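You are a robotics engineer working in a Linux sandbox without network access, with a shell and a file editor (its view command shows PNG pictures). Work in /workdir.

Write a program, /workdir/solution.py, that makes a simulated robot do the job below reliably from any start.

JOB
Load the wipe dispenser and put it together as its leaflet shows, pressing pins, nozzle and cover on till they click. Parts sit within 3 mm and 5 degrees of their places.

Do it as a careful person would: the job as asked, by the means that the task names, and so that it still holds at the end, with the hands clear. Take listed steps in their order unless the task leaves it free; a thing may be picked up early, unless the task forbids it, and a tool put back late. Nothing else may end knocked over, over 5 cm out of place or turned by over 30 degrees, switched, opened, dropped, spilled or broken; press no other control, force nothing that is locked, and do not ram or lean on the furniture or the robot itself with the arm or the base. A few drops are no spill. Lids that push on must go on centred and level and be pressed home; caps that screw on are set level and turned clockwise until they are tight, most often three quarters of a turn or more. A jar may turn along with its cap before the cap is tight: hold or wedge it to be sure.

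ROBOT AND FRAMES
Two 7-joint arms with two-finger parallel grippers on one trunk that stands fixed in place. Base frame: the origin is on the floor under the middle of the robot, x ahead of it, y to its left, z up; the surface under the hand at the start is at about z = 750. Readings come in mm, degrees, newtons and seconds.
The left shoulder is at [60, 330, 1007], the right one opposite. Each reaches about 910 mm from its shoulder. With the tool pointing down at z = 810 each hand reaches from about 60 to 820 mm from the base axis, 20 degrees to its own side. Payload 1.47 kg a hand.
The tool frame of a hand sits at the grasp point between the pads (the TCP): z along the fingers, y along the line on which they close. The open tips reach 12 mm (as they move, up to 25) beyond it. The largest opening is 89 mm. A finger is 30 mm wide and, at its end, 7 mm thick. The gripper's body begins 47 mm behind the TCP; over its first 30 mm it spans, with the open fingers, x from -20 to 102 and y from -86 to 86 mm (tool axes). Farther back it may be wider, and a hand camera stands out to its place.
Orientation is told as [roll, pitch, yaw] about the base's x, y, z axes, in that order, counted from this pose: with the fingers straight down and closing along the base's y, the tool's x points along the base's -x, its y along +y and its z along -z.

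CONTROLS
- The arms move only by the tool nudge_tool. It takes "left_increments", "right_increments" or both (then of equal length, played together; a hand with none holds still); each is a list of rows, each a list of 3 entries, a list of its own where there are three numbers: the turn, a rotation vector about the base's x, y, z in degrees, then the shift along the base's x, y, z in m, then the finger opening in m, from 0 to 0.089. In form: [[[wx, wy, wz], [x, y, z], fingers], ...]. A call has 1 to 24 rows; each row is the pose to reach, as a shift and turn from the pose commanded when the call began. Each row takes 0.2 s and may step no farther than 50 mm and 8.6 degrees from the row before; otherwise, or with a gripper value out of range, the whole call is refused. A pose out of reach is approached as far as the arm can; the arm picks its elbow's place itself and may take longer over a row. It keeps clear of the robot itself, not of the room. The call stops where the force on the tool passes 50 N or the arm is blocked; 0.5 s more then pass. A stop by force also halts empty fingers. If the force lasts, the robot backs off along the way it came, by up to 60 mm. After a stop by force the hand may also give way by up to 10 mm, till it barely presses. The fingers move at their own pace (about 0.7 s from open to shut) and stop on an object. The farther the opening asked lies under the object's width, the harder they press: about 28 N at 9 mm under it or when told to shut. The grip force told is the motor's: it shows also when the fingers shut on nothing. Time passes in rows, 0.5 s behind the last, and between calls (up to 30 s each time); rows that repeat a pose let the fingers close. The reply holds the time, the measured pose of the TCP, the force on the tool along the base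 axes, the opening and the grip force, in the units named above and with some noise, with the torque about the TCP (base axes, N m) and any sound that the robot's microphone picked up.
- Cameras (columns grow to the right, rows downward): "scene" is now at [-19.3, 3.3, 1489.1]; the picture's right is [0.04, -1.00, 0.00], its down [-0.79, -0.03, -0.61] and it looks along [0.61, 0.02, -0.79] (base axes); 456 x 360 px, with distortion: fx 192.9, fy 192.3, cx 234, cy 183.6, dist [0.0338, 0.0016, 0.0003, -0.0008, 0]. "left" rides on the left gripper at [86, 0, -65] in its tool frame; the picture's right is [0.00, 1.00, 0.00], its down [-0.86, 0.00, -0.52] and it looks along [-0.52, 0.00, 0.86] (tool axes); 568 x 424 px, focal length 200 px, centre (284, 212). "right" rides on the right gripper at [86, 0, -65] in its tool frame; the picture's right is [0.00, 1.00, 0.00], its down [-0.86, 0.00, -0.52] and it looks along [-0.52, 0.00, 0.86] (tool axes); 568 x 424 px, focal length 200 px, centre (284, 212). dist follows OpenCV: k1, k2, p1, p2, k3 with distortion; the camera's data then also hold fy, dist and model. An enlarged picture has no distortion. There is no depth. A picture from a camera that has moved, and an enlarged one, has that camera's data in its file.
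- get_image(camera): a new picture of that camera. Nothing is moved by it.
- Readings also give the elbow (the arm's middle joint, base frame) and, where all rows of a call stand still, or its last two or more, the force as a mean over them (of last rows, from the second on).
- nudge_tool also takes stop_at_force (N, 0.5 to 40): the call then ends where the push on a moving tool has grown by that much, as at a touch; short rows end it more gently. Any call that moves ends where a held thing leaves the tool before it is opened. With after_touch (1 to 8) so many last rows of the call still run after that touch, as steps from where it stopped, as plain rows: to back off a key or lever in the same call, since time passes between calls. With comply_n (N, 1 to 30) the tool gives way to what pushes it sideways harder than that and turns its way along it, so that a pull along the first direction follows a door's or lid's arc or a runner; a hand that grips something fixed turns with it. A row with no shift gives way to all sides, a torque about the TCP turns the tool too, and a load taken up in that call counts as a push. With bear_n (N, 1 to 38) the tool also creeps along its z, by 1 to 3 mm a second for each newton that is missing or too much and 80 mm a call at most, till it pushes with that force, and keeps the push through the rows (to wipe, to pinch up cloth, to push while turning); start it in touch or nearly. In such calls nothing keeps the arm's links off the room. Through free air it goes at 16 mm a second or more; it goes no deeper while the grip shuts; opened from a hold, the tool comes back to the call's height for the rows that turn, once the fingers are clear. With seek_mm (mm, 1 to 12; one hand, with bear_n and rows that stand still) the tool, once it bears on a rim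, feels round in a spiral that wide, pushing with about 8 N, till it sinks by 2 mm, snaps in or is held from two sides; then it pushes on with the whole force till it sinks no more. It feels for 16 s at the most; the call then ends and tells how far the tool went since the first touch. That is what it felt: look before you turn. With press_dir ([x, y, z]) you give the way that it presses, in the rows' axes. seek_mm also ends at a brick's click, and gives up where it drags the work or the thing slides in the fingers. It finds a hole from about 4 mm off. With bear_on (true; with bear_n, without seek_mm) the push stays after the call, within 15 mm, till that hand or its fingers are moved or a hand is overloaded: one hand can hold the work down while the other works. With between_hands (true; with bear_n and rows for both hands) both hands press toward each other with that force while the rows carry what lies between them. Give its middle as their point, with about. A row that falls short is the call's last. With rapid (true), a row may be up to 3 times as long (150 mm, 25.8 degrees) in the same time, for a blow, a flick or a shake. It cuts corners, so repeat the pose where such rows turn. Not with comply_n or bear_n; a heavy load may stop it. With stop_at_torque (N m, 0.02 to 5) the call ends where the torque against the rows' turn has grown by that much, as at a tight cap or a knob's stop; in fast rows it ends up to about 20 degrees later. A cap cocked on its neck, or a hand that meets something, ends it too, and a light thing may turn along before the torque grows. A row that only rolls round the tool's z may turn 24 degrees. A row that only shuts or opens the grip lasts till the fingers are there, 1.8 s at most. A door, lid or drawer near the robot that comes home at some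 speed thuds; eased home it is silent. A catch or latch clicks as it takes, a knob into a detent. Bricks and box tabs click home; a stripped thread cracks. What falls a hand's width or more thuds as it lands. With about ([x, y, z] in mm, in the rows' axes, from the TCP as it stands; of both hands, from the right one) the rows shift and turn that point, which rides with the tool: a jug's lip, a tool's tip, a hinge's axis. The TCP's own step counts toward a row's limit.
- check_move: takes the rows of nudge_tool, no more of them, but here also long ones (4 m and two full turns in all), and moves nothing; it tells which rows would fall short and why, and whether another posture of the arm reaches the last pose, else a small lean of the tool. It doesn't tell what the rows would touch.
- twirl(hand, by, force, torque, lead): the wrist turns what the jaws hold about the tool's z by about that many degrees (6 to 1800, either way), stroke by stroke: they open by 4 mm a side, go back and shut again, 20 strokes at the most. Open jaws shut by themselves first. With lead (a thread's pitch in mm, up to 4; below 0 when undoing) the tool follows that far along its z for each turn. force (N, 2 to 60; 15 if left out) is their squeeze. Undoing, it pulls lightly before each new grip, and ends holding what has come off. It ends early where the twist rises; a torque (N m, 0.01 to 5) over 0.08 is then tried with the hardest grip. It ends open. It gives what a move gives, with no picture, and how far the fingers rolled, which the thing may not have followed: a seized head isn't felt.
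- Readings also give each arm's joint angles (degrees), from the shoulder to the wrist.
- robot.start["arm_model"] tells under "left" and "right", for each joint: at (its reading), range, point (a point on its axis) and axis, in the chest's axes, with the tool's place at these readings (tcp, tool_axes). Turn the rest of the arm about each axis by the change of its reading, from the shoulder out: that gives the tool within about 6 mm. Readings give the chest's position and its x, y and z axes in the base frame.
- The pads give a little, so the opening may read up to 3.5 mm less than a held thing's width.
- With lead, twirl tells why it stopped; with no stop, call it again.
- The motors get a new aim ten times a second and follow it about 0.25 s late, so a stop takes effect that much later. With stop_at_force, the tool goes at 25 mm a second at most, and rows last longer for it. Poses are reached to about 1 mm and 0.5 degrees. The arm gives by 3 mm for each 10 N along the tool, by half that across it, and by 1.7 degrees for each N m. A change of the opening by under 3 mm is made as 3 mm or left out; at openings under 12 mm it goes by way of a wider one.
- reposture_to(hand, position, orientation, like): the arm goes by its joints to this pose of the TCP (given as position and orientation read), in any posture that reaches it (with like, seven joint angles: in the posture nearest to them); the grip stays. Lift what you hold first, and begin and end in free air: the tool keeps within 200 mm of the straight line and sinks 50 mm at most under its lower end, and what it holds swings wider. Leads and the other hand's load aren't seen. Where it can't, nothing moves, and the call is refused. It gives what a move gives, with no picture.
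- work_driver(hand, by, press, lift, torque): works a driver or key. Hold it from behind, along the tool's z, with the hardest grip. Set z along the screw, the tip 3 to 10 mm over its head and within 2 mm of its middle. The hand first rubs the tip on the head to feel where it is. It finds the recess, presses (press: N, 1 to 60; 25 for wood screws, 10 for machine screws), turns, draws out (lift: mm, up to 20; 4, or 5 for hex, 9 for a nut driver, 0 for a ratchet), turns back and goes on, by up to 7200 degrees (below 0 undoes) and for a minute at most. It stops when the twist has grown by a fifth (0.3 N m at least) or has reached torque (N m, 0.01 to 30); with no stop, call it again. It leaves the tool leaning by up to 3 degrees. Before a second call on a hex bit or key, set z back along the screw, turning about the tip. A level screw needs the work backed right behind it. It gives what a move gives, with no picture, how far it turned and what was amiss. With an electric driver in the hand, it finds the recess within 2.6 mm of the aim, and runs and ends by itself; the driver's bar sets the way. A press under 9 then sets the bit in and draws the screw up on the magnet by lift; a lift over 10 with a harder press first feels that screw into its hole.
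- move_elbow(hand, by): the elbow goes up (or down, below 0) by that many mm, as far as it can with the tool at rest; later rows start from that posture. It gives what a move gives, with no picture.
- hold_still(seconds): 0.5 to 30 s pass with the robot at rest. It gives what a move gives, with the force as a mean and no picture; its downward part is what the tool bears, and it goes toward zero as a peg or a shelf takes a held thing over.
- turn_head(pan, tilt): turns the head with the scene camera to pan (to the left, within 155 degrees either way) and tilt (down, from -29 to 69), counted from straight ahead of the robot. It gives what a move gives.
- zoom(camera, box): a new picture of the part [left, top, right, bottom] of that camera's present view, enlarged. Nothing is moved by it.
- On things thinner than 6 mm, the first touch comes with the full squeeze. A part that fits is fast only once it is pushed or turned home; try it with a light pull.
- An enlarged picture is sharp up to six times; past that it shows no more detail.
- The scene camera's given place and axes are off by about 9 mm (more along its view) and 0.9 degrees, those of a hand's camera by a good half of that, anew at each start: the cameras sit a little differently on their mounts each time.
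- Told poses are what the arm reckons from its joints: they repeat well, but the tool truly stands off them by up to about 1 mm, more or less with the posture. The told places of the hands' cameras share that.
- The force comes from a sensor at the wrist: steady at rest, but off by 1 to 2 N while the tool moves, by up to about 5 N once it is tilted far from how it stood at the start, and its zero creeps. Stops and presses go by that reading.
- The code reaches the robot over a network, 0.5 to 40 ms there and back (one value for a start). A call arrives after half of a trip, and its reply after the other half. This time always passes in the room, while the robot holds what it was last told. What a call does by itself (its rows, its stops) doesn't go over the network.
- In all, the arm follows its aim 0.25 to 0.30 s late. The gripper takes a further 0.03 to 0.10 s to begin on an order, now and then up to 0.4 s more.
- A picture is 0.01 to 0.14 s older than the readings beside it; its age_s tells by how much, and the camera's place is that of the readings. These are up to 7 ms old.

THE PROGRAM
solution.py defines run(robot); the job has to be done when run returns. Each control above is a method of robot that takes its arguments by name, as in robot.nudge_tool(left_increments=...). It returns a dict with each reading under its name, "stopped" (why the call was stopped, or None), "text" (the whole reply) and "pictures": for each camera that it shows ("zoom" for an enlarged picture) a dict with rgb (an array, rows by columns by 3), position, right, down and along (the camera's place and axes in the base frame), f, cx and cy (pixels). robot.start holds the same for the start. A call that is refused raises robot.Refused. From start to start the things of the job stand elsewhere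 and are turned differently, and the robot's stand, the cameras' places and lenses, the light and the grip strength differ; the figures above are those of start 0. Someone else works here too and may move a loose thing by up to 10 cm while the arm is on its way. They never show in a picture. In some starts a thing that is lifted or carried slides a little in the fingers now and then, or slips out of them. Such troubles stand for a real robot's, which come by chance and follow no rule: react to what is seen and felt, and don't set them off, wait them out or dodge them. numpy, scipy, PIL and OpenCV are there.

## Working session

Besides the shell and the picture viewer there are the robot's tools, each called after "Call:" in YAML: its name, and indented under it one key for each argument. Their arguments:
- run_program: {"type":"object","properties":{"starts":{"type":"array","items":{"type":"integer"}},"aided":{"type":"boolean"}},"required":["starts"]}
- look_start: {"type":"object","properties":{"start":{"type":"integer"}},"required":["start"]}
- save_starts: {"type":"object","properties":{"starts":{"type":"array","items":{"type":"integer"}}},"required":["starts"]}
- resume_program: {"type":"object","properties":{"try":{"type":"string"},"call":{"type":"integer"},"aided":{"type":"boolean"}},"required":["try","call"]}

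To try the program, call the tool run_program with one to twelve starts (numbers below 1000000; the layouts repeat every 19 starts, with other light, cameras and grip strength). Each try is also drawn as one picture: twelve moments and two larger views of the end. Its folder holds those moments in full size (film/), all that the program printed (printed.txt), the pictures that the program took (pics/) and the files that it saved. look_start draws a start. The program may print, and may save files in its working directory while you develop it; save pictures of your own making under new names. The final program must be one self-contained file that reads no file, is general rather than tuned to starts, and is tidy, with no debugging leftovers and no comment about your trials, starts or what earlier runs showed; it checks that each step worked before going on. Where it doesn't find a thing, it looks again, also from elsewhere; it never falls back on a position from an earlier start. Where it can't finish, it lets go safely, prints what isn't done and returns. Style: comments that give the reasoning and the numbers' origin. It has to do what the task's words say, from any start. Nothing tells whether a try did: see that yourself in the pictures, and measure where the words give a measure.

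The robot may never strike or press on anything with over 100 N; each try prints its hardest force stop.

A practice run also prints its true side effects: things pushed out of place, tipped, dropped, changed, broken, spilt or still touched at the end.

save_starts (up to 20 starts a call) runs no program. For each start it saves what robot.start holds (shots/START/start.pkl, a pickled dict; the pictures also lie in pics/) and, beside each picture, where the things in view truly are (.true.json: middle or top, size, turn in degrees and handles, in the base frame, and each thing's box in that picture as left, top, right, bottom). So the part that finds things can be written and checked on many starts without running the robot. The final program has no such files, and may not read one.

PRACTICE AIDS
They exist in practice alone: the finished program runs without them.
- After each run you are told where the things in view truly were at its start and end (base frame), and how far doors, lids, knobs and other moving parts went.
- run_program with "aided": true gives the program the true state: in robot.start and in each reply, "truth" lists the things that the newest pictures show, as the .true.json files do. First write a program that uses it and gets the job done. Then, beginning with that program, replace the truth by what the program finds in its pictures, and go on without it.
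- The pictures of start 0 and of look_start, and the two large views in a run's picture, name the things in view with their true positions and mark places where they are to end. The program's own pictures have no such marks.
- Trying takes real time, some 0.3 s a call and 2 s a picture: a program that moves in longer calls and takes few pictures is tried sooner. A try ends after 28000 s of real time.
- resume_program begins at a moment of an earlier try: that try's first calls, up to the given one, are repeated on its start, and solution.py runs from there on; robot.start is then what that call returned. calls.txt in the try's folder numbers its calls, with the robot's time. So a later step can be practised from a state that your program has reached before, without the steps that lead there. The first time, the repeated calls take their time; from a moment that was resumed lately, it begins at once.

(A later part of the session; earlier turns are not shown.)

```bash
cd /workdir && cat src/g_plan.py src/h_eyes.py
```

```text
# ---------------------------------------------------------------- grasps and plans

class Grasp:
    """A pinch across a part; `tool` is the tool's pose in the part's frame.

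    end: the middle of the fingertips, along the part's x and over its origin.
    tilt: about the line on which they close.  twin: the hand is turned half round.
    play: how much wider than the part they stand on the way in.
    frame: the frame in which these are told, if not the part's own.
    short: how far over its seat the part has to be let go. None if it can't be set in
    with this grasp, which then only serves to lay it down anew."""

    def __init__(self, width, shut, end, tilt, frame=np.eye(4), twin=False, play=16, cost=0.0, short=None):
        self.tool = (frame @ pose((end[0], 0, end[1]), pitch=tilt) @ DOWN
                     @ pose((0, 0, -tip_reach(width)), yaw=180 * twin))
        self.width, self.shut, self.wide = width, shut, width + play
        self.short, self.final = short, short is not None
        self.cost = cost + (16 - play) / 4


@lru_cache(maxsize=None)
def grasps(shape):
    """The shape's grasps, cheapest first."""
    def upright(width, shut, low, leans, frames=(np.eye(4),), cost=0, short=0):
        """leans: pairs of a tilt, taken both ways, and how far the fingertips then move aside to
        stay in the case's cut-outs or on the part. Their lowest corner lies `low` over the origin."""
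        return [Grasp(width, shut, (-aside, low + 15 * abs(np.sin(np.radians(tilt)))), tilt, frame,
                      play=play, cost=cost + abs(tilt) / 8 + abs(aside) / 9, short=short)
                for tilt, aside in sorted({(s * t, s * a) for t, a in leans for s in (1, -1)})
                for frame in frames for play in (16, 8)]

    slight, steep = ((0, 0), (10, 5)), ((0, 0), (15, 10), (25, 10))
    # Sponge, wipes and rubber are squeezed with a few newtons only, by aiming just under their width.
    if shape is PAD or shape is REFILL:
        width, shut, low = (57, 51, 2.5) if shape is PAD else (56, 53, 4)
        found = upright(width, shut, low, slight)
        found += upright(width, shut, low, steep, [pose((x, 0, 0)) for x in (-30, 0, 30)], short=None)
    elif shape is PLATE:
        found = upright(24, 0, 4.5, (*slight, (20, 5)))
    elif shape is WINDOW:
        found = upright(4, 0, 46, slight)
        # Lying flat, it is taken across its width with a corner of each finger.
        found += [Grasp(55, 0, (-7.7, 48), -45, pose(yaw=90), play=play, cost=2, short=26) for play in (16, 8)]
    elif shape is LID:
        found = upright(48, 0, 13.5, steep, [pose(yaw=yaw) for yaw in range(0, 180, 15)])
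    elif shape is NOZZLE:
        found = upright(38, 33, 9.5, steep, short=3)
    elif shape is COVER:
        found = upright(18, 0, 15.5, steep, short=3)
    else:
        # A pin lies with its x axis down, 8 mm over the ground. To go in, it is held by the head
        # with fingers that lean by 30 to 45 degrees, and so keep off both the ground and the lid.
        found = [Grasp(16, 0, end, tilt, play=play, cost=cost, short=10) for play in (16, 8)
                 for end, tilt, cost in (((-4.6, 15), -37, 0), ((-3.2, 15), -45, 0.5), ((-5.7, 15), -30, 1))]
        # Standing on its head, it is taken by the shank, at an angle that lets it be laid down.
        found += [Grasp(7.2, 0, end, tilt, twin=tilt < -135, play=play, cost=1)
                  for play in (16, 8) for end, tilt in (((5, 3), -125), ((-1, 6), -145))]
        # Lying, it can also be taken from above: across the head or from end to end. Between
        # case and rack that takes leaning fingers, and the pin near one of their corners.
        leans = ((0, 0), (0, 10), (15, 4), (15, 12), (30, 7), (30, 13), (42, 8), (42, 13))
        for width, along, yaws, cost in ((16, 20.5, (0, 180), 0), (27, 13.5, (90, -90), 1),
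                                         (18, 20.5, (22, -22, 158, -158), 5)):
            frames = [pose((8, 0, along), pitch=-90) @ pose(yaw=yaw) for yaw in yaws]
            found += upright(width, 0, 0.7, leans, frames, cost, short=None)
        shank = [pose((8, 0, -0.5), pitch=-90) @ pose(yaw=yaw) for yaw in (0, 180)]
        found += upright(7.2, 0, 0.7, [(0, 0)], shank, 2, short=None)
    return sorted(found, key=lambda grasp: grasp.cost)


def alike(shape, T):
    """The poses in which a part looks the same as at T. A round one that leans, or lies,
    gets one with its x axis pointing downhill."""
    if shape is WINDOW and abs(T[2, 2]) < 0.5:
        return [T @ end @ pose(yaw=yaw) for end in (pose(), pose((0, 0, 59), roll=180)) for yaw in (0, 180)]
    if not shape.round:
        return [T, T @ pose(yaw=180)]
    spin = heading(-T[2, :2])
    lying = abs(T[2, 2]) < 0.3
    return [T @ pose(yaw=spin + step) for step in range(0, 1 if lying else 360, 15)]


HOVER = 100  # from how far back along the tool a part is first looked at


class Planner:
    """Chooses among arms, grasps and the poses in which a part is alike."""

    def __init__(self, scene):
        self.scene = scene
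        self.failed = []  # (arm, tool pose) pairs that came to nothing, and aren't tried again

    def best(self, arm, poses, openings, but, enough, rise, back=0):
        """Of these tool poses the one with the most room and the easiest reach: (score, pose).

        The hand must be able to come from `back` along its own axis, and to `rise` straight up.
        More room than `enough` counts no more. None if no pose is free."""
        found, most = None, -np.inf
        solved = [(arm.chain.solve(T), T) for T in poses if T[2, 2] < -0.4 and not any(
            a is arm and max(map(norm, offset(T, F))) < 6 for a, F in self.failed)]
        for joints, T in sorted(solved, key=lambda pair: -arm.chain.ease(pair[0])):
            bonus = min(arm.chain.ease(joints), 30) / 8
            if bonus < 0 or enough + bonus <= most:
                break
            room = min(self.scene.room(arm, T, joints, opening, but, skim=True) for opening in openings)
            if room < 0.5 or min(room, enough) + bonus <= most:
                continue
            way = [raised(T, rise), T @ pose((0, 0, -back))]
            if min(arm.chain.ease(arm.chain.solve(W, joints)) for W in way) < 0:
                continue
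            way += [raised(T, 25)] + [T @ pose((0, 0, -d)) for d in (12, 30, 60) if d < back]
            room = min(room, enough, *(self.scene.room(arm, W, joints, max(openings), but, skim=True)
                                       for W in way))
            if room >= 0.5 and room + bonus > most:
                found, most = (room + bonus, T), room + bonus
        return found

    def to_take(self, arm, part, grasp, T=None):
        poses = [A @ grasp.tool for A in alike(part.shape, part.pose if T is None else T)]
        return self.best(arm, poses, (grasp.wide, grasp.width), [part], 6, 60, HOVER)

    def to_put(self, arm, part, tool, width, T):
        """How to let go of a part at T; `tool` is the tool's pose in the part's frame."""
        return self.best(arm, [A @ tool for A in alike(part.shape, T)], (width, width + 8), [part], 3, 72)

    def choose(self, parts, goal, arms=None):
        """The best (part, arm, grasp, tool pose) to pick with: one that also brings the part to
        goal if there is any, else one to lay it down anew."""
        arms = arms or self.scene.arms
        puts = {}
        for direct in (True, False):
            found, most = None, -np.inf
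            for grasp, arm, part in itertools.product(grasps(parts[0].shape), arms, parts):
                # The hand on the part's side of the board has the shorter way.
                cost = grasp.cost + norm((part.middle - arm.chain.shoulder)[1]) / 300
                if (direct and not grasp.final) or 9.75 + 6.75 * direct - cost <= most:
                    continue
                if direct and (arm, grasp) not in puts:
                    puts[arm, grasp] = self.to_put(arm, part, grasp.tool, grasp.width, raised(goal, grasp.short))
                put = puts[arm, grasp] if direct else (0,)
                take = put and 9.75 + put[0] - cost > most and self.to_take(arm, part, grasp)
                if take and take[0] + put[0] - cost > most:
                    found, most = (part, arm, grasp, take[1]), take[0] + put[0] - cost
            if found:
                return found
        raise Retry(f'the {parts[0].shape.name} cannot be grasped where it is')

    def stopover(self, arm, part, width, goal):
        """A tool pose at which to lay the held part on the board, so that it can be taken to goal
        from there; failing that, any free one."""
        scene, shape, tool = self.scene, part.shape, inverse(part.local)
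        rest = pose(pitch=90) if shape is PIN else pose()
        if shape is PIN:  # spun so that the fingers stand level on either side
            tool = pose(yaw=-heading(tool[:2, 2])) @ tool
        finals = [(a, g) for a in scene.arms for g in grasps(shape)[:12]
                  if g.final and g.wide == g.width + 16 and self.to_put(a, part, g.tool, g.width, raised(goal, g.short))]
        margin = shape.span + 15
        places = grid(np.arange(-240, 241, 40), np.linspace(margin - 160, 160 - margin, 7)).reshape(-1, 3)
        places = sorted(apply(scene.board, places), key=lambda at: norm((at - part.middle)[:2]))
        spare = None
        for at in [at for at in places if gap(at[None] + 8 * UP, scene.things(), 200) > margin + 20][:14]:
            for yaw in range(0, 360 if shape is PIN else 180, 30 if shape is PIN or not shape.round else 180):
                T = pose(yaw=yaw) @ rest
                T = settle(shape, moved(T, at + 10 * UP - apply(T, shape.middle)), -UP, scene.ground())
                # Fingers that reach under the part keep it that much off the ground.
                drop = max(at[2] + 0.3 - apply(T @ tool, finger_points(round(width + 8)))[:, 2].min(), 0)
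                put = self.to_put(arm, part, tool, width, raised(T, drop))
                if put and any((self.to_take(a, part, g, T) or (0,))[0] > 7 for a, g in finals):
                    return put[1]
                spare = put[1] if put and spare is None else spare
        if spare is None:
            raise Retry(f'there is no place to lay the {shape.name} down')
        return spare


# The leaflet's order, with each part's seat in the case's frame. Pad, refills and plate
# stack on the floor; the lid's ribs reach 6 mm, pins 16 mm and the nozzle's plug 8 mm down.
STEPS = [(PAD, pose((0, 0, CASE_FLOOR))), (REFILL, pose((0, 0, CASE_FLOOR + 10))),
         (REFILL, pose((0, 0, CASE_FLOOR + 26))), (PLATE, pose((0, 0, CASE_FLOOR + 42))),
         (WINDOW, pose((0, GROOVE, CASE_FLOOR))), (WINDOW, pose((0, -GROOVE, CASE_FLOOR))),
         (LID, pose((0, 0, CASE_TOP - 6))), *[(PIN, pose((*hole, LID_TOP - 16))) for hole in HOLES],
         (NOZZLE, pose((0, 0, COLLAR_TOP - 8))), (COVER, pose((0, 0, COLLAR_TOP)))]
CLICKING = (PIN, NOZZLE, COVER)
# ---------------------------------------------------------------- looking around

def around(shape, T, margin):
    """The corners of a box round the shape, `margin` mm wider on each side."""
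    corners = np.array(list(itertools.product((-1, 1), repeat=3)))
    return apply(T, shape.middle + corners * (shape.size / 2 + margin))


class Eyes:
    """Takes the hand cameras where they are needed, and keeps the scene up to date."""

    def __init__(self, scene):
        self.scene = scene
        self.sighting = None  # the first shot of the case, and its pose in that camera's frame
        self.doubts = []  # points near which things aren't as they were thought to be
        self.dropped = False  # whether a part may have fallen into or onto the case
        self.rounds = 0  # surveys that left something missing

    def go(self, arm, T):
        """Moves an arm to T. Only one is out at a time."""
        scene = self.scene
        if scene.active not in (None, arm):
            scene.travel(scene.active, scene.active.rest)
        scene.active = arm
        scene.travel(arm, T)

    def view(self, arm, point, distance, yaws, tilts=(12, -5, 28, -22, 40)):
        """Aims the camera at a point, from the first free one of these sides. False if none is."""
        side = np.sign(arm.chain.shoulder[1])
        for tilt, yaw in itertools.product(tilts, yaws):
            T = view_pose(point, distance, side * yaw, tilt)
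            if self.scene.room_at(arm, T) > 10:
                self.go(arm, T)
                return True
        return False

    def overlook(self, point, distance, yaw):
        """A shot of the surroundings of a point from above, by the nearer free hand, or None."""
        for arm in sorted(self.scene.arms, key=lambda a: (bool(a.held), norm(a.chain.shoulder - point))):
            if self.view(arm, point, distance, yaw + np.array([0, 20, 50, 80, 130])):
                return arm.look(point + 0.6 * distance * grid((-1, 1), (-1, 1)).reshape(-1, 3))
        return None

    def fit_case(self, shot, T, turns=(0,)):
        """Fits the case in a shot of a camera that may sit up to 18 mm off along its view."""
        sight = shot.camera[:3, 3] - apply(T, CASE.middle)
        best = (T, 0.0)
        for turn, depth in itertools.product(turns, (0, -6, 6, -12, 12, -18, 18)):
            guess = moved(T, depth * sight / norm(sight), turn * UP)
            best = max(best, fit(CASE, guess, [shot], (30, 30, 30, 1, 1, 8), shift=22, reach=4),
                       key=lambda result: result[1])
            if best[1] > 0.9:
                break
        mark(shot, CASE, *best)  #DEV
        return best

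    def find_case(self):
        """Looks for the empty case from high above. The board lies under its first place."""
        scene, arm = self.scene, self.scene.arms[0]
        for x, y, yaw in ((480, 30, 25), (560, 100, 90), (480, -100, 150)):
            below = pose((x, y, TABLE_TOP + BOARD_THICKNESS), yaw=-90)
            if not self.view(arm, below[:3, 3], 470, (yaw, yaw + 20)):
                continue
            for at, yaw in spots(arm.look(), CASE, below, level(1000, 600)):
                T = pose((*at[:2], below[2, 3]), yaw=yaw)
                shot = arm.look(around(CASE, T, 35))
                T, share = self.fit_case(shot, T, (0, -10, 10))
                if share > 0.7:
                    # The case looks the same from both ends; its y is taken to point forward.
                    T = T if T[0, 1] > 0 else T @ pose(yaw=180)
                    scene.case = Part(CASE, levelled(T, below[2, 3]))
                    scene.parts = [scene.case]
                    if self.sighting is None:
                        self.sighting = (shot, inverse(shot.camera) @ T)
                        scene.board = scene.case.pose @ inverse(CASE_ON_BOARD)
                    return
        raise Retry('the case is not to be seen')

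    def calibrate(self, arm):
        """The cameras sit some millimetres off their told places, more than the fits allow.
        Six slanting views of the case from all round show by how much."""
        views, case = [], self.scene.case
        for yaw, tilts in ((25, (-25, -12, 35)), (70, (-22, 35, -10)), (110, (25, 12, -10)),
                           (150, (-22, 40, 28)), (195, (40, 28, -10)), (235, (-22, 35, 12))):
            if self.view(arm, case.middle, 240, (yaw,), tilts):
                shot = arm.look(around(CASE, case.pose, 22))
                T, share = self.fit_case(shot, case.pose)
                if share > 0.7:
                    views.append((shot, T))
        if len(views) >= 4:
            T, scatter = calibrate(arm, views)
            log('calibrated', arm.side, len(views), T, scatter, inverse(MOUNT) @ arm.mount)  #DEV
            if scatter < 0.5:
                return T
        arm.mount = MOUNT
        raise Retry(f'the {arm.side} camera does not see the case clearly')

    def prepare(self):
        scene = self.scene
        for arm in scene.arms:
            scene.travel(arm, arm.rest)
        self.find_case()
        left, right = (self.calibrate(arm) for arm in scene.arms)
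        if norm(offset(left, right)[0]) > 5:
            raise Retry('the case was moved')
        scene.case.put(moved(left, *np.divide(offset(left, right), 2)))
        shot, seen = self.sighting
        first = levelled(shot.camera @ seen, scene.case.pose[2, 3])
        stayed = norm(offset(first, scene.case.pose)[0]) < 6
        log('first sighting', first, stayed)  #DEV
        scene.board = (scene.case.pose if stayed else first) @ inverse(CASE_ON_BOARD)

    def top_shot(self, arm):
        top = self.scene.lid or self.scene.case
        return arm.look(around(top.shape, top.pose, 8), [(arm.held.shape, arm.held.pose)] if arm.held else [])

    def track(self, shots, shift=5):
        """Measures anew where the case stands: by its rim or, once that is on, by the lid."""
        scene = self.scene
        top = scene.lid or scene.case
        seat = inverse(scene.case.pose) @ top.pose
        T, share = fit(top.shape, levelled(scene.case.pose, scene.board[2, 3]) @ seat, shots,
                       (5, 5, 1.5, 0.2, 0.2, 3), scene.things([top, scene.case]), shift=shift)
        for shot in shots: mark(shot, top.shape, T, share)  #DEV
        log('track', T @ inverse(seat), share, len(shots))  #DEV
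        if share > 0.6:
            scene.case.put(T @ inverse(seat))
        return share > 0.6

    def retrieve_case(self):
        """Finds the case after it has been moved."""
        scene = self.scene
        top, last = scene.lid or scene.case, scene.case.pose
        frame = raised(scene.board, top.pose[2, 3] - last[2, 3])
        for yaw in (25, 110, 200):
            shot = self.overlook(top.middle, 330, yaw)
            for at, turn in spots(shot, top.shape, frame, level(900, 400)) if shot else ():
                turn += 180 * (angle(pose(yaw=turn)[:3, 0], last[:3, 0]) > 90)
                for doubt in (0, -7, 7):
                    scene.case.put(pose((*at[:2], last[2, 3]), yaw=turn + doubt))
                    if self.track([shot], 20) and self.track([self.top_shot(shot.arm)]):
                        return
            scene.case.put(last)
        raise Retry('the case is not to be seen')

    def doubt(self, point, radius=1.0):
        """Forgets the loose parts round a point; the next survey begins there."""
        for part in self.scene.loose():
            if norm(part.middle - point) < radius:
                self.scene.parts.remove(part)
        self.doubts.append(point)

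    def survey(self, wanted, step):
        """Looks on till the loose parts are all known: `wanted` lists their shapes.
        step: the shape and seat of the part that is next to go in."""
        scene = self.scene
        places = [(200, -20, 370, 25), (-200, -20, 370, 25), (0, -110, 300, 90), (0, 130, 300, 200),
                  *[(x, y, 270, 120) for x in (310, 130, -130, -310) for y in (-110, 90)]]
        if scene.active is scene.arms[0]:
            places[:2] = places[1::-1]
        places[:0] = [(*apply(inverse(scene.board), point)[:2], 280, 25) for point in self.doubts]
        self.doubts = []
        for x, y, distance, yaw in places:
            missing = [s for s in dict.fromkeys(wanted) if len(scene.loose(s)) < wanted.count(s)]
            if not missing:
                return
            # Other sides give other glare and show what stood hidden.
            shot = self.overlook(apply(scene.board, (x, y, 0)), distance, (yaw + 70 * self.rounds) % 210)
            for shape in sorted(missing, key=lambda s: (s in (PLATE, WINDOW), -s.span)) if shot else ():
                for T in self.search(shot, shape, step[1] if shape is step[0] and self.dropped else None):
                    if gap(apply(T, [shape.middle]), [(p.shape, p.pose) for p in scene.parts], 5) > 2:
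                        scene.parts.append(Part(shape, T))
                        log('found', shape.name, T)  #DEV
                    if len(scene.loose(shape)) == wanted.count(shape):
                        break
        self.rounds += 1

    def search(self, shot, shape, seat):
        """The poses in which a shot shows parts of this shape. With the seat of a part that
        was dropped, it is also looked for there and on top of the case."""
        scene, arm = self.scene, shot.arm
        places = [(scene.board @ slot, SLOTTED) for slot in WINDOWS_ON_BOARD if shape is WINDOW]
        known = [(p.shape, p.pose) for p in scene.parts] + [(LEAFLET, scene.board @ LEAFLET_ON_BOARD)]
        floors = [(scene.board, GROUND, known)]
        if seat is not None:
            places.append((scene.case.pose @ raised(seat, 12 * (shape is PIN)), (5, 5, 4, 4, 4, 8)))
            floors.append((raised(scene.case.pose, LID_TOP if scene.lid else CASE_TOP), level(300, 220),
                           [solid for solid in known if solid[0] is shape]))
        for T, slack in places:
            if shot.inside(shot.project(around(shape, T, 0))[0]).all():
                close = arm.look(around(shape, T, 12))
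                T, share = fit(shape, T, [close], slack, scene.things(), shift=5)
                mark(close, shape, T, share)  #DEV
                log('slot', T, share)  #DEV
                if share > 0.65:
                    yield T
        for at, yaw in itertools.chain(*(spots(shot, shape, *floor) for floor in floors)):
            T, share = locate(scene, shape, shot, at, yaw, scene.screens())
            mark(shot, shape, T, share)  #DEV
            if 0.4 < share < 0.9:  # an enlarged picture settles the doubt
                close = arm.look(around(shape, T, 15))
                T, share = locate(scene, shape, close, at, heading(T[:3, 0]), scene.screens())
                mark(close, shape, T, share)  #DEV
            log('spot', shape.name, T, share)  #DEV
            if share > 0.65:
                yield T
```

```bash
cd /workdir && cat src/i_job.py; cat x_run.py dev_head.py
```

```text
# ---------------------------------------------------------------- the job

TRIES = 6
# Where to try a part, in steps of its play along the case's x and y, while it finds no way in.
PROBES = [(0, 0), (0, 0), (0, 1), (0, -1), (1, 0), (-1, 0), (1, 1), (-1, -1), (1, -1), (-1, 1)]


def seated(shape, T, seat):
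    """Whether a part at T is in its seat, or needs only a push from above to get there."""
    shift = offset(seat, T)[0]
    lean, swing = angle(T[:3, 2], UP), angle(T[:3, 0], seat[:3, 0])
    if shape in CLICKING:
        return norm(shift[:2]) < 2.5 and lean < 10 and shift[2] < {PIN: 14.5}.get(shape, 7)
    return (norm(shift[:2]) < 2.8 and lean < 3.5 and min(swing, 180 - swing) < 4
            and shift[2] < {WINDOW: 35}.get(shape, 3))


class Job:
    def __init__(self, robot):
        self.arms = [Arm(robot, side) for side in ('left', 'right')]
        self.scene = Scene(self.arms)
        self.eyes, self.planner = Eyes(self.scene), Planner(self.scene)
        self.todo = list(STEPS)
        self.placed = None  # the part of the present step, once it is let go at its seat

    @property
    def carrier(self):
        return next((arm for arm in self.arms if arm.held), None)

    def survey(self):
        wanted = [shape for shape, _ in self.todo]
        for part in (self.placed, self.carrier and self.carrier.held):
            if part:
                wanted.remove(part.shape)
        self.eyes.survey(wanted, self.todo[0])

    # ------------------------------------------------------------ taking and letting go

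    def sight(self, arm, part, earlier=()):
        """Measures a loose part anew in an enlarged shot, together with earlier ones."""
        shape, T, others = part.shape, part.pose, self.scene.screens([part])
        shot = arm.look(around(shape, T, 6 if earlier else 14))
        lean = angle(T[:3, 2], UP) % 90
        slack = SLOTTED if shape is WINDOW and T[2, 2] > 0.9 else TIPPED if 2 < lean < 88 else LEVEL
        if earlier:  # two views tell the height as well
            T, share = fit(shape, T, [shot, *earlier], np.maximum(slack, 1.5 * np.eye(6)[2]), others, reach=2)
        else:
            T, share = fit(shape, T, [shot], slack, others, shift=8)
            if share < 0.7:
                at = apply(T, shape.middle + 6 * (shape is PIN) * UP)
                T, share = max((T, share), locate(self.scene, shape, shot, at, heading(T[:3, 0]), others),
                               key=lambda result: result[1])
        mark(shot, shape, T, share)  #DEV
        log('near' if earlier else 'far', T, share)  #DEV
        if share < 0.5:
            self.eyes.doubt(part.middle)
            raise Retry(f'the {shape.name} is not where it was')
        part.put(T)
        return shot

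    def pick(self, parts, goal):
        """Takes one of the parts, if possible so that it can go straight to goal."""
        part, arm, grasp, T = self.planner.choose(parts, goal)
        for _ in range(3):
            log('pick', part.shape.name, arm.side, T @ DOWN, grasp.width, grasp.wide, grasp.short)  #DEV
            arm.order = grasp.wide
            self.planner.failed.append((arm, T))  # till the hand has got there
            self.eyes.go(arm, T @ pose((0, 0, -HOVER)))
            self.planner.failed.pop()
            far, planned = self.sight(arm, part), T
            part, arm, grasp, T = self.planner.choose([part], goal, [arm])
            if norm(offset(planned, T)[1]) < 20:
                break
        arm.order = grasp.wide
        self.eyes.go(arm, T @ pose((0, 0, -28)))
        hold = inverse(part.pose) @ T
        self.sight(arm, part, [far])
        T = part.pose @ hold
        self.planner.failed.append((arm, T))
        arm.align(T @ pose((0, 0, -20)), 1.0)
        for _ in range(2):  # the force reading alone may end a move, as it is 1 to 2 N off
            if arm.feel(offset(arm.aim, T)[0], 3, 4.0) and norm(offset(arm.tool, T)[0]) > 1.5:
                log('touch at pick', offset(arm.tool, T)[0])  #DEV
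                continue
            break
        if norm(offset(arm.tool, T)[0]) > 3:
            self.eyes.doubt(part.middle, 150)
            raise Retry(f'the fingers met something beside the {part.shape.name}')
        arm.grip(grasp.shut)
        log('gripped', arm.opening, arm.squeeze, offset(arm.tool, T)[0])  #DEV
        if not max(grasp.width - 5, grasp.shut + 1) < arm.opening < grasp.width + 3:
            arm.grip(grasp.wide)
            self.eyes.doubt(part.middle)
            raise Retry(f'the fingers missed the {part.shape.name}')
        self.planner.failed.pop()
        # The fingers draw the part to their middle and square; along them it stays as it lay.
        shift, turn = offset(np.eye(4), inverse(arm.tool) @ T)
        arm.taken = pose(shift * (1, 0, 1), pitch=turn[1]) @ inverse(grasp.tool)
        part.holder, part.local = arm, arm.taken
        arm.held, arm.grasp = part, grasp
        arm.glide(raised(arm.aim, 40), 10)
        return arm

    def in_hand(self, arm):
        """Measures how the part lies between the fingers: it may have slid, or swung about them."""
        part, shape = arm.held, arm.held.shape
        shot = arm.look(around(shape, part.pose, 10))
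        slack, swings = (1, 1, 2, 1, 2.5, 1), (0, -10, 10, -20, 20)
        if shape in (PAD, NOZZLE):
            shape = shape.squashed(part.local[1, :3], arm.opening / shape.size[1])
        elif arm.grasp.width == WINDOW.size[1]:  # seen edge on, it shows no more than a slide
            slack, swings = (0.3, 0.15, 4, 0.15, 0.3, 0.15), (0,)
        pinch = pose((0, 0, tip_reach(arm.opening) - 6))
        best, most = None, 0.45
        for swing, slide in itertools.product(swings, (0, 4, 8)):
            guess = arm.tool @ pinch @ pose(pitch=swing) @ inverse(pinch) @ arm.taken
            T, share = fit(shape, raised(guess, -slide), [shot], slack, axes=arm.tool[:3, :3])
            if share - 0.1 * bool(swing) > most + 0.03:
                best, most = T, share - 0.1 * bool(swing)
            if most > 0.9:
                break
        if best is not None:
            mark(shot, part.shape, best, most)  #DEV
            part.put(best, arm)
        log('in hand', *offset(pose(apply(arm.taken, shape.middle)) @ pose()[:, :] , pose(apply(part.local, shape.middle)))[:1], offset(arm.taken, part.local)[1], most)  #DEV

    def release(self, arm):
        part, arm.held = arm.held, None
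        part.put(part.pose)
        arm.grip(max(arm.grasp.width + 8, 14))
        arm.glide(raised(arm.aim, 70), 15)

    def lay_down(self, arm, goal):
        """Lays the held part on a free place of the board, ready to be taken to goal."""
        part, shape = arm.held, arm.held.shape
        self.in_hand(arm)
        T = self.planner.stopover(arm, part, arm.grasp.width, goal)
        self.eyes.go(arm, raised(T, 30))
        if arm.feel(-30 * UP, 3) and arm.tool[2, 3] - T[2, 3] > 6:
            self.eyes.doubt(T[:3, 3], 200)
            raise Retry(f'something lies where the {shape.name} was to go')
        self.release(arm)
        rest = (pose(pitch=90, yaw=heading(part.pose[:3, 2])) if shape is PIN
                else pose(yaw=heading(part.pose[:3, 0])))
        part.put(settle(shape, moved(rest, part.middle - apply(rest, shape.middle)), -UP, self.scene.ground()))
        log('staged', part.pose)  #DEV

    # ------------------------------------------------------------ setting in

    def insert(self, arm, seat):
        """Sets the held part in at its seat. False if that can't be done with the present hold."""
        scene, eyes = self.scene, self.eyes
        part, shape, short = arm.held, arm.held.shape, arm.grasp.short
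        rim = {PIN: LID_TOP, NOZZLE: COLLAR_TOP, COVER: COLLAR_TOP + 9}.get(shape, CASE_TOP) - seat[2, 3]
        play = {WINDOW: 0.8, PIN: 1.5}.get(shape, 2.0)  # what clearance and chamfers forgive
        # From this height over its seat on, a part is guided and can be let go.
        enough = {WINDOW: 35, PAD: 8, REFILL: 8, PLATE: 8}.get(shape, rim - 2.5)

        def target(height, probe=(0, 0)):
            return scene.case.pose @ moved(seat, (*np.multiply(probe, play), height)) @ inverse(part.local)

        def plan(seats):
            """Of these seats, which are alike, the one that the hand gets to best."""
            tools = [scene.case.pose @ raised(S, short + 2) @ inverse(part.local) for S in seats]
            put = self.planner.best(arm, tools, (arm.grasp.width, arm.grasp.width + 8), [part], 3, 70)
            return put and next((S,) for S, T in zip(seats, tools) if T is put[1])

        for probe in PROBES:
            if not (chosen := plan(alike(shape, seat))):
                return False
            seat = chosen[0]
            # Seen from two heights with the hand turned as it will be, the seat and the part
            # share the errors of camera and arm, which then cancel. The first look is from as
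            # steeply above as the arm allows.
            looks = [moved(target(rim + up), -target(0)[:3, 0] * (aside, aside, 0))
                     for up, aside in ((70, 40), (34, 40), (20, 40), (34, 0), (12, 0))[shape is not PIN:]]
            eyes.go(arm, next((T for T in looks if scene.room_at(arm, T) > 4), looks[-1]))
            self.in_hand(arm)
            shots = [eyes.top_shot(arm)]
            if not eyes.track(shots):
                eyes.retrieve_case()
                continue
            if not plan([seat]):
                continue
            arm.glide(target(rim + 10))
            self.in_hand(arm)
            if shape in (WINDOW, *CLICKING):
                eyes.track(shots + [eyes.top_shot(arm)], 0)
            arm.align(target(rim + 4, probe), 0.4 * play)
            log('aligned', probe, offset(arm.tool, target(rim + 4, probe))[0])  #DEV
            height = self.lower(arm, target(0)[2, 3], short, rim, enough)
            if height < enough:
                self.release(arm)
                stands = shape in CLICKING or (shape is WINDOW and height > 2)
                part.put(scene.case.pose @ raised(seat, height * stands), scene.case)
                self.placed = part
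                return True
            arm.glide(raised(arm.aim, rim + 10 - height), 10)
        return False

    def lower(self, arm, home, short, rim, enough):
        """Lowers the held part by touch; returns how far it then is over its seat.

        home is the tool's height with the part in its seat. Under the rim, rubbing may end
        a move early, so it goes on with a little more force."""
        arm.clicks = 0
        for force in (3, 5, 8):
            try:
                arm.feel((home + (short or -3.5) - arm.tool[2, 3]) * UP, 2, force)
            except Slipped:
                if arm.tool[2, 3] - home > enough:
                    raise
                break
            height = arm.tool[2, 3] - home
            log('lowered', arm.held.shape.name, bool(arm.stopped), height, arm.force)  #DEV
            if height < short + 2.5 or (force > 3 and height > rim - 2):
                break
        return arm.tool[2, 3] - home

    def lose(self, part):
        """Forgets where a part is; it will be looked for where it was last."""
        self.scene.parts.remove(part)
        self.eyes.doubt(part.middle)
        self.placed, self.eyes.dropped = None, True

    def check(self, arm, seat):
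        """Looks whether the part that was let go stands in its seat. As it was felt to, only
        a clear sight of it elsewhere counts against that."""
        scene, part = self.scene, self.placed
        if part.shape is LID:  # it hides the case's rim, and may have drawn the case along
            scene.lid = part
            self.eyes.track([self.eyes.top_shot(arm)])
            scene.lid = None
        shot = arm.look(around(part.shape, part.pose, 10))
        T, share = fit(part.shape, part.pose, [shot], (3, 3, 3, 3, 3, 3), scene.things([part]), shift=4)
        mark(shot, part.shape, T, share)  #DEV
        log('check', inverse(scene.case.pose) @ T, share, 'off', *offset(part.pose, T))  #DEV
        if share > 0.75 and not seated(part.shape, T, scene.case.pose @ seat):
            part.put(T)
            self.placed = None
            raise Retry(f'the {part.shape.name} does not sit right')
        if share > 0.75 and part.shape in CLICKING:
            part.put(T, scene.case)

    def press(self, part, seat):
        """Presses a part down with the shut fingertips: till it clicks, or, if it has no click,
        till it is felt to stand on its seat."""
        shape = part.shape
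        top = apply(part.pose, shape.size[2] * UP)
        home = apply(self.scene.case.pose @ seat, shape.size[2] * UP)[2] + tip_reach(0)
        poses = [pose(top + 8 * UP, yaw=yaw) @ DOWN @ pose((0, 0, -tip_reach(0))) for yaw in range(0, 360, 20)]
        for arm in sorted(self.arms, key=lambda a: a is not self.scene.active):
            found = self.planner.best(arm, poses, (0,), [part], 6, 40)
            if found:
                break
        else:
            raise Retry(f'the {shape.name} cannot be reached')
        over = found[1]
        arm.order = 0
        self.eyes.go(arm, raised(over, 10))
        arm.align(over, 0.8)
        zero = arm.force
        arm.feel((home - 2 - over[2, 3]) * UP, 2)
        touch, before = arm.tool, 0.0
        outward = (over[:3, 3] - arm.chain.shoulder) * (1, 1, 0)
        for _ in range(40):
            push, height = arm.force - zero, arm.tool[2, 3] - home
            clicked = sum(a.clicks for a in self.arms) > 0
            log('press', height, push, offset(touch, arm.tool)[0][:2], clicked)  #DEV
            if push[2] > (41 if shape in CLICKING else 12) or height < -4:
                break
            if clicked and height < 1.5 and push[2] > (15 if height < 0.5 else 22):
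                break
            # Under load the arm gives way outward, by 0.27 mm a newton, and would tip the part.
            aside = (0.6 * offset(arm.tool, touch)[0] + push / 8
                     - 0.27 * max(push[2] - before, 0) * outward / norm(outward))
            before = push[2]
            arm.play([moved(arm.aim, (*aside[:2], -2))] * 3)
        arm.follow(line(arm.aim, arm.tool, 10) + line(arm.tool, raised(over, 40)))
        if height < -2:
            self.lose(part)
            raise Retry(f'the {shape.name} is not in its seat')
        if height > 2:
            raise Retry(f'the {shape.name} does not go home')
        part.put(self.scene.case.pose @ seat, self.scene.case)

    def step(self):
        """Does the first of the steps that are still to do, going on from where it has got to."""
        shape, seat = self.todo[0]
        for _ in range(4):
            goal = self.scene.case.pose @ seat
            if self.eyes.doubts or not (self.placed or self.carrier or self.scene.loose(shape)):
                self.survey()
            for part in self.scene.loose(shape):
                if seated(shape, part.pose, goal):  # it has fallen into place
                    part.put(part.pose, self.scene.case)
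                    self.placed = part
            if self.placed:
                break
            if not (self.carrier or self.scene.loose(shape)):
                raise Retry(f'no {shape.name} is to be seen')
            arm = self.carrier or self.pick(self.scene.loose(shape), goal)
            if arm.grasp.final and self.insert(arm, seat):
                self.check(arm, seat)
            else:
                self.lay_down(arm, goal)
        if not self.placed:
            raise Retry(f'the {shape.name} does not go in')
        if shape in CLICKING or (shape is WINDOW and self.placed.local[2, 3] > seat[2, 3] + 1):
            self.press(self.placed, seat)
        if shape is LID:
            self.scene.lid = self.placed
        self.placed = None
        for arm in self.arms:
            arm.clicks = 0
        self.todo.pop(0)

    def secure(self):
        """A pin that lies at the board's edge, or beside the board, may roll off the table at
        the first jolt. It is laid in a safe place before anything else is touched."""
        goal = self.scene.case.pose @ next(seat for shape, seat in STEPS if shape is PIN)
        if not self.carrier:
            self.survey()
        for _ in range(4):
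            risky = [p for p in self.scene.loose(PIN) if abs(p.pose[2, 2]) < 0.7
                     and self.scene.inset(apply(p.pose, 21 * UP)) < 12]
            if not (risky or self.carrier):
                break
            self.lay_down(self.carrier or self.pick(risky, goal), goal)

    # ------------------------------------------------------------ keeping at it

    def recover(self, trouble):
        arm = self.scene.active
        if arm is None:
            return
        if isinstance(trouble, Slipped):
            arm = self.carrier
            self.lose(arm.held)
            arm.held = None
        arm.aim = arm.tool
        arm.play(line(arm.aim, raised(arm.aim, max(TABLE_TOP + 190 - arm.aim[2, 3], 0)), 15))

    def persist(self, action):
        """Does the action, starting anew after each trouble."""
        trouble = None
        for _ in range(TRIES):
            try:
                if trouble:
                    self.recover(trouble)
                return action()
            except Retry as error:
                trouble = error
                log('RETRY', trouble)  #DEV
        raise trouble
def save(job,k):
    sc=job.scene
    st=dict(arms=[dict(mount=a.mount,aim=a.aim,order=a.order) for a in job.arms],board=sc.board,
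        parts=[(p.shape.name,p.local,p.holder is not None) for p in sc.parts],active=sc.active and sc.active.side,k=k,ncall=NCALL[0],start={x:v for x,v in START[0].items() if x!='truth'} if k<=0 else None)
    pickle.dump(st,open('state%02d.pkl'%k,'wb'))
    log('STATE',k)
START=[None]
def restore(robot,path,k):
    st=pickle.load(open(f'{path}/state{k:02d}.pkl','rb')); first=pickle.load(open(f'{path}/state00.pkl','rb'))['start']
    class R: start=first
    job=Job(R); now=robot.hold_still(seconds=0.5); START[0]=first; sc=job.scene
    SH={v.name:v for v in globals().values() if isinstance(v,Shape)}
    for a,d in zip(job.arms,st['arms']): a.robot=robot; a.note(now); a.__dict__.update(d)
    sc.board=st['board']
    for n,T,inside in st['parts']:
        p=Part(SH[n],T); sc.parts.append(p)
        if n=='case': sc.case=p
        if inside: p.holder=sc.case
        if inside and n=='lid': sc.lid=p
    sc.active={a.side:a for a in job.arms}.get(st['active']); NCALL[0]=st['ncall']+1
    job.todo=job.todo[max(k,0):]
    return job
RESUME=None; LAST=13
def hook(job,k): pass
def run(robot):
    job=None
    try:
        if RESUME: job=restore(robot,*RESUME)
        else:
            START[0]=robot.start; job=Job(robot)
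            job.persist(job.eyes.prepare); save(job,-1)
        if not RESUME or RESUME[1]<0: job.persist(job.secure)
        while 13-len(job.todo)<LAST:
            save(job,13-len(job.todo)); hook(job,13-len(job.todo)); job.persist(job.step)
        save(job,LAST)
        job.scene.travel(job.scene.active,job.scene.active.rest)
        print('DONE')
    except Exception as e: traceback.print_exc(file=LOG); print('FAILED at',job and 13-len(job.todo),repr(e)[:100])
    log('real',time.time()-T0); dump()
import pickle, time, sys, traceback
SHOTS=[]; TRUTH={}; T0=time.time(); VERBOSE=True
import warnings; warnings.simplefilter('ignore')
def fmt(T): return '[%s | %s]'%(' '.join('%.1f'%v for v in T[:3,3]),' '.join('%.1f'%v for v in Rotation.from_matrix(T[:3,:3]).as_euler('xyz',degrees=True)))
NCALL=[0]; LOG=open('log.txt','w') if __name__!='lib' else sys.stdout
def log(*a):
    print('%4d'%NCALL[0],*[fmt(x) if isinstance(x,np.ndarray) and x.shape==(4,4) else (np.round(x,2) if isinstance(x,(float,np.ndarray)) else x) for x in a],flush=True,file=LOG)
def trace(arm,n,opt):
    NCALL[0]+=1
    if VERBOSE or arm.stopped:
        extra=[l for l in arm.text.split('\n') if 'sound' in l.lower() or 'heard' in l.lower() or 'click' in l.lower()]
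        log('     .',arm.side[0],n,opt or '',arm.tool@DOWN,'F',arm.force,'w',arm.opening,arm.squeeze,'q',arm.joints.round().astype(int).tolist(),(arm.stopped or '')[:110],*extra)
def keep(shot,reply):
    NCALL[0]+=1
    p=reply['pictures']['zoom']
    shot.n=len(SHOTS)
    SHOTS.append(dict(jpg=cv2.imencode('.png',p['rgb'])[1],f=p['f'],cx=p['cx'],cy=p['cy'],side=shot.arm.side,tool=shot.tool,opening=shot.arm.opening,mount=shot.arm.mount,truth=reply.get('truth'),call=NCALL[0],marks=[],screens=[(s.name,T) for s,T in shot.screens]))
    if reply.get('truth'): TRUTH['last']=reply['truth']
def mark(shot,shape,T,q=None):
    if hasattr(shot,'n'): SHOTS[shot.n]['marks'].append((shape.name,T,q)); SHOTS[shot.n]['mount']=shot.arm.mount
def dump(extra=None): pickle.dump(dict(shots=SHOTS,extra=extra),open('shots.pkl','wb'))
```

```bash
cd /workdir && cat t_plan.py t_det.py t_dbg.py lg.sh tr.sh res.sh vw.py ed.py; ls runs
```

```text
from vw import *
import json,time
NAME={'dispenser lid':LID,'weight plate':PLATE,'wipe refill':REFILL,'moisture pad':PAD,'nozzle cover':COVER,'nozzle':NOZZLE,'corner pin':PIN,'side window':WINDOW}
def world(st):
    start=pickle.load(open(f'shots/{st}/start.pkl','rb')); r=FA(); r.start=start
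    arms=[Arm(r,s) for s in('left','right')]
    for a,s in zip(arms,(1,-1)): a.tool=a.aim=pose((350,s*350,1040),yaw=s*60)@DOWN
    tr=json.load(open(f'shots/{st}/pics/000_scene.true.json'))['things']
    b=[x for x in tr if 'board' in x['name']][0]['centre']
    sc=Scene(arms); sc.board=pose((b[0],b[1],762),yaw=-90); case=Part(CASE,sc.board@CASE_ON_BOARD); sc.parts=[case]
    for x in tr:
        sh=NAME.get(x['name'])
        if not sh: continue
        A=pose(yaw=x['yaw']); c=np.array(x['centre'])
        if sh is PIN: A=pose(pitch=x['tilt'],yaw=x['yaw'])
        elif x['tilt']>2: A=moved(A,turn=(0,x['tilt']*np.sign(c[0]-b[0]),0))
        sc.parts.append(Part(sh,moved(A,c-apply(A,sh.middle))))
        if sh is not WINDOW and sh is not PAD: sc.parts[-1].put(sc.settle(sh,sc.parts[-1].pose,-UP))
    return sc,case
if __name__=='__main__':
  for st in map(int,sys.argv[1:]):
    sc,case=world(st); pl=Planner(sc); out=[]; t0=time.time()
    for sh,seat in STEPS:
        goal=raised(case.pose@seat,SHORT.get(sh,0)); o=sh.name.split()[-1][:3]+':'; t1=time.time()
        try:
          for k in range(3):
            part,arm,g,T=pl.choose(sc.loose(sh),goal)
            o+=arm.side[0]+('%.0f'%g.cost if g.cost else '')+'(%.0f)'%(pl.to_take(arm,part,g)[0])
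            A=T@inverse(g.tool); keep=arm.tool; arm.tool=T; part.put(A,arm)
            if g.final and pl.to_put(arm,part,g.tool,g.width,goal): arm.tool=keep; break
            arm.tool=pl.stopover(arm,part,g.width,goal); P=part.pose
            if sh is PIN: P=pose(P[:3,3],pitch=90,yaw=heading(P[:3,2]))
            part.put(sc.settle(sh,P,-UP)); arm.tool=keep; o+='>'
          else: o+='LOOP'
        except Retry as e: o+='FAIL '+str(e); part=([p for p in sc.parts if p.shape is sh and p.holder is not case])[0]
        part.put(case.pose@seat,case); out.append(o+('[%.0fs]'%(time.time()-t1) if time.time()-t1>5 else ''))
    print(st,'%.0fs'%(time.time()-t0),' '.join(out),flush=True)
from vw import *
import json,time
NAME={'dispenser lid':LID,'weight plate':PLATE,'wipe refill':REFILL,'moisture pad':PAD,'nozzle cover':COVER,'nozzle':NOZZLE,'corner pin':PIN}
ims=[]
for r in sys.argv[1:]:
    D=loadrun(r)['shots']; st=int(r.split('start')[1])%19
    tr=json.load(open(f'shots/{st}/pics/000_scene.true.json'))['things']
    b=[x for x in tr if 'board' in x['name']][0]['centre']
    for p in D:
        if not any(m[0]=='board' for m in p['marks']): continue
        sc=Scene([]); sc.board=pose((b[0],b[1],762),yaw=-90); sc.parts=[Part(CASE,sc.board@CASE_ON_BOARD)]
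        s=mkshot(p); t0=time.time(); out=[]; nf=0
        for sh in (LID,REFILL,PAD,PLATE,COVER,NOZZLE,PIN):
            for at,yaw in spots(s,sh,sc.board,[(x.shape,x.pose) for x in sc.parts],40):
                if any(norm(x.middle-at)<12 for x in sc.parts): continue
                T,q=locate(sc,sh,s,at,yaw,sc.things())
                c=apply(T,sh.middle); cand=[x for x in tr if NAME.get(x['name']) is sh]
                x=min(cand,key=lambda x:norm(np.array(x['centre'])-c)); e=c-x['centre']
                if norm(e)>25 and q<0.5: nf+=1; continue
                out.append(f"{sh.name.split()[-1][:3]} {q:.2f}"+((f" e{norm(e[:2]):.0f}/{e[2]:.0f}" if norm(e)>2.5 else '')+(f" T{angle(T[:3,2],UP):.0f}/{x['tilt']}" if abs(angle(T[:3,2],UP)-x['tilt'])>2 or x['tilt'] not in(0,90) else '') if norm(e)<25 else ' FALSE'))
                if q>0.6: sc.parts.append(Part(sh,T))
        print(st,p['side'][0],'%.1fs f%d'%(time.time()-t0,nf),'|'.join(out))
        ims.append(draw(s,[(x.shape,x.pose) for x in sc.parts]))
sheet(ims[:12],cols=4,scale=0.8)
import sys,pickle
from lib import *
import lib
SH={v.name:v for v in vars(lib).values() if isinstance(v,Shape)}
def load(run,k):
    import glob
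    path=sorted(glob.glob(f'/workdir/runs/{run}*'))[-1]
    st=pickle.load(open(f'{path}/state{k:02d}.pkl','rb')); first=pickle.load(open(f'{path}/state00.pkl','rb'))['start']
    class R: start=first
    job=Job(R); sc=job.scene
    for a,d in zip(job.arms,st['arms']):
        a.__dict__.update(d); side=np.sign(a.chain.shoulder[1]); a.tool=a.aim=pose((350, side * 350, 1040), yaw=side * 60) @ DOWN
    sc.board=st['board']
    for n,T,inside in st['parts']:
        p=Part(SH[n],T); sc.parts.append(p)
        if n=='case': sc.case=p
        if inside: p.holder=sc.case
        if inside and n=='lid': sc.lid=p
    job.todo=job.todo[k:]
    return job
#!/bin/bash
# lg.sh RUN [from to] : log without the move trace
f=$(ls -d /workdir/runs/$1*/log.txt | tail -1)
if [ -n "$2" ]; then awk -v a=$2 -v b=${3:-99999} '$1+0>=a && $1+0<=b || $1+0==0' $f | cut -c1-${W:-170}; else grep -v '     \. ' $f | cut -c1-${W:-150}; fi
#!/bin/bash
# tr.sh RUN from to : compact trace
f=$(ls -d /workdir/runs/$1*/log.txt | tail -1)
awk -v a=$2 -v b=$3 '$1+0>=a && $1+0<=b' $f | sed -E 's/      \. / /; s/\{.stop_at_force.: /f/; s/\((right|left) hand\)//; s/the force on the tool changed.*measured one/touch/; s/the force on the tool changed.*$/touch/; s/; the commanded pose.*one//; s/stopped in row/stop/; s/ +/ /g' | { if [ -z "$Q" ]; then sed -E 's/ q \[[^]]*\]//'; else cat; fi; } | cut -c1-${W:-150}
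#!/bin/bash
# res.sh RUN K [LAST] [extra.py] : build for resuming at state K; prints the call number
d=$(ls -d /workdir/runs/$1* | tail -1); cd /workdir
[ -f $d/state00.pkl ] || cp $(ls /workdir/runs/*_${d##*_}/state00.pkl | tail -1) $d/
echo "RESUME=('$d',$2); LAST=${3:-13}" > /tmp/res.py; python3 build.py dev x_run.py /tmp/res.py $4 >/dev/null
python3 -c "import pickle;print('$d',pickle.load(open('$d/state%02d.pkl'%$2,'rb'))['ncall'])"
import sys,pickle,glob,importlib
from lib import *
import lib
from pk import sheet
SH={v.name:v for v in vars(lib).values() if isinstance(v,Shape)}
class FA: pass
def loadrun(run):
    d=sorted(glob.glob(f'/workdir/runs/{run}*/shots.pkl'))[-1]
    return pickle.load(open(d,'rb'))
def mkshot(p,mount=None):
    a=FA(); a.tool=p['tool']; a.mount=p['mount'] if mount is None else mount; a.side=p['side']
    rgb=cv2.imdecode(p['jpg'],1)
    scr=[(fingers(round(p['opening'])) if n=='fingers' else SH[n],T) for n,T in p['screens']]
    s=Shot(dict(rgb=rgb,f=p['f'],cx=p['cx'],cy=p['cy']),a,scr); s.raw=rgb; s.p=p
    return s
def draw(shot,items,others=(),label=''):
    im=(255*(shot.raw/255)**0.75).astype(np.uint8).copy()
    for sh,T in items:
        e=Edges(shot,sh,T,others)
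        if len(e.uv)==0: continue
        g,st=e.search(0.9); good=(np.abs(g)<np.maximum(0.5*e.scale,1))&(st>EDGE_MIN)
        for (u,v),g in zip(e.uv,good): cv2.circle(im,(int(u*16-8),int(v*16-8)),14,(0,255,0) if g else (255,0,0),-1,cv2.LINE_AA,4)
    cv2.putText(im,label,(3,18),0,0.6,(255,255,0),2)
    return im
if __name__=='__main__':
    D=loadrun(sys.argv[1])['shots']; sel=sys.argv[2]
    if sel.startswith('c'):
        a,b=map(int,sel[1:].split(':')); idx=[i for i,p in enumerate(D) if a<=p['call']<=b]
    else: idx=eval(f'list(range(len(D)))[{sel}]') if ':' in sel else eval(f'[{sel}]')
    ims=[]
    for i in idx:
        p=D[i]; s=mkshot(p); last={}
        for n,T,q in p['marks']: last[(n,tuple((T[:3,3]/15).round()))]=(n,T,q)
        ims.append(draw(s,[(SH[n],T) for n,T,q in last.values()],label='%d c%d %s %s'%(i,p['call'],p['side'][0],' '.join('%.2f'%q for _,_,q in last.values() if q is not None))))
    cols=int(sys.argv[3]) if len(sys.argv)>3 else 4
    sheet(ims,cols=min(cols,len(ims)),scale=float(sys.argv[4]) if len(sys.argv)>4 else 0.7)
def sub(f,a,b,n=1):
    f='/workdir/src/'+f if '/' not in f and f[1]=='_' and f[0] in 'abcdefghij' else f
    s=open(f).read(); assert s.count(a)>=1,(f,a[:80]); open(f,'w').write(s.replace(a,b) if n==0 else s.replace(a,b,n))
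def between(f,a,b,new):
    f='/workdir/src/'+f
    s=open(f).read(); i=s.index(a); j=s.index(b,i) if b else len(s); open(f,'w').write(s[:i]+new+s[j:])
002_start1
003_start0
004_start0
005_start0
006_start0
007_start0
008_start0
009_start0
011_start2
012_start2
013_start11
013_start12
013_start14
013_start17
013_start18
013_start5
013_start8
013_start9
014_start3
015_start7
016_start7
017_start7
018_start7
019_start7
020_start7
021_start19
021_start20
021_start21
021_start22
021_start25
021_start28
```

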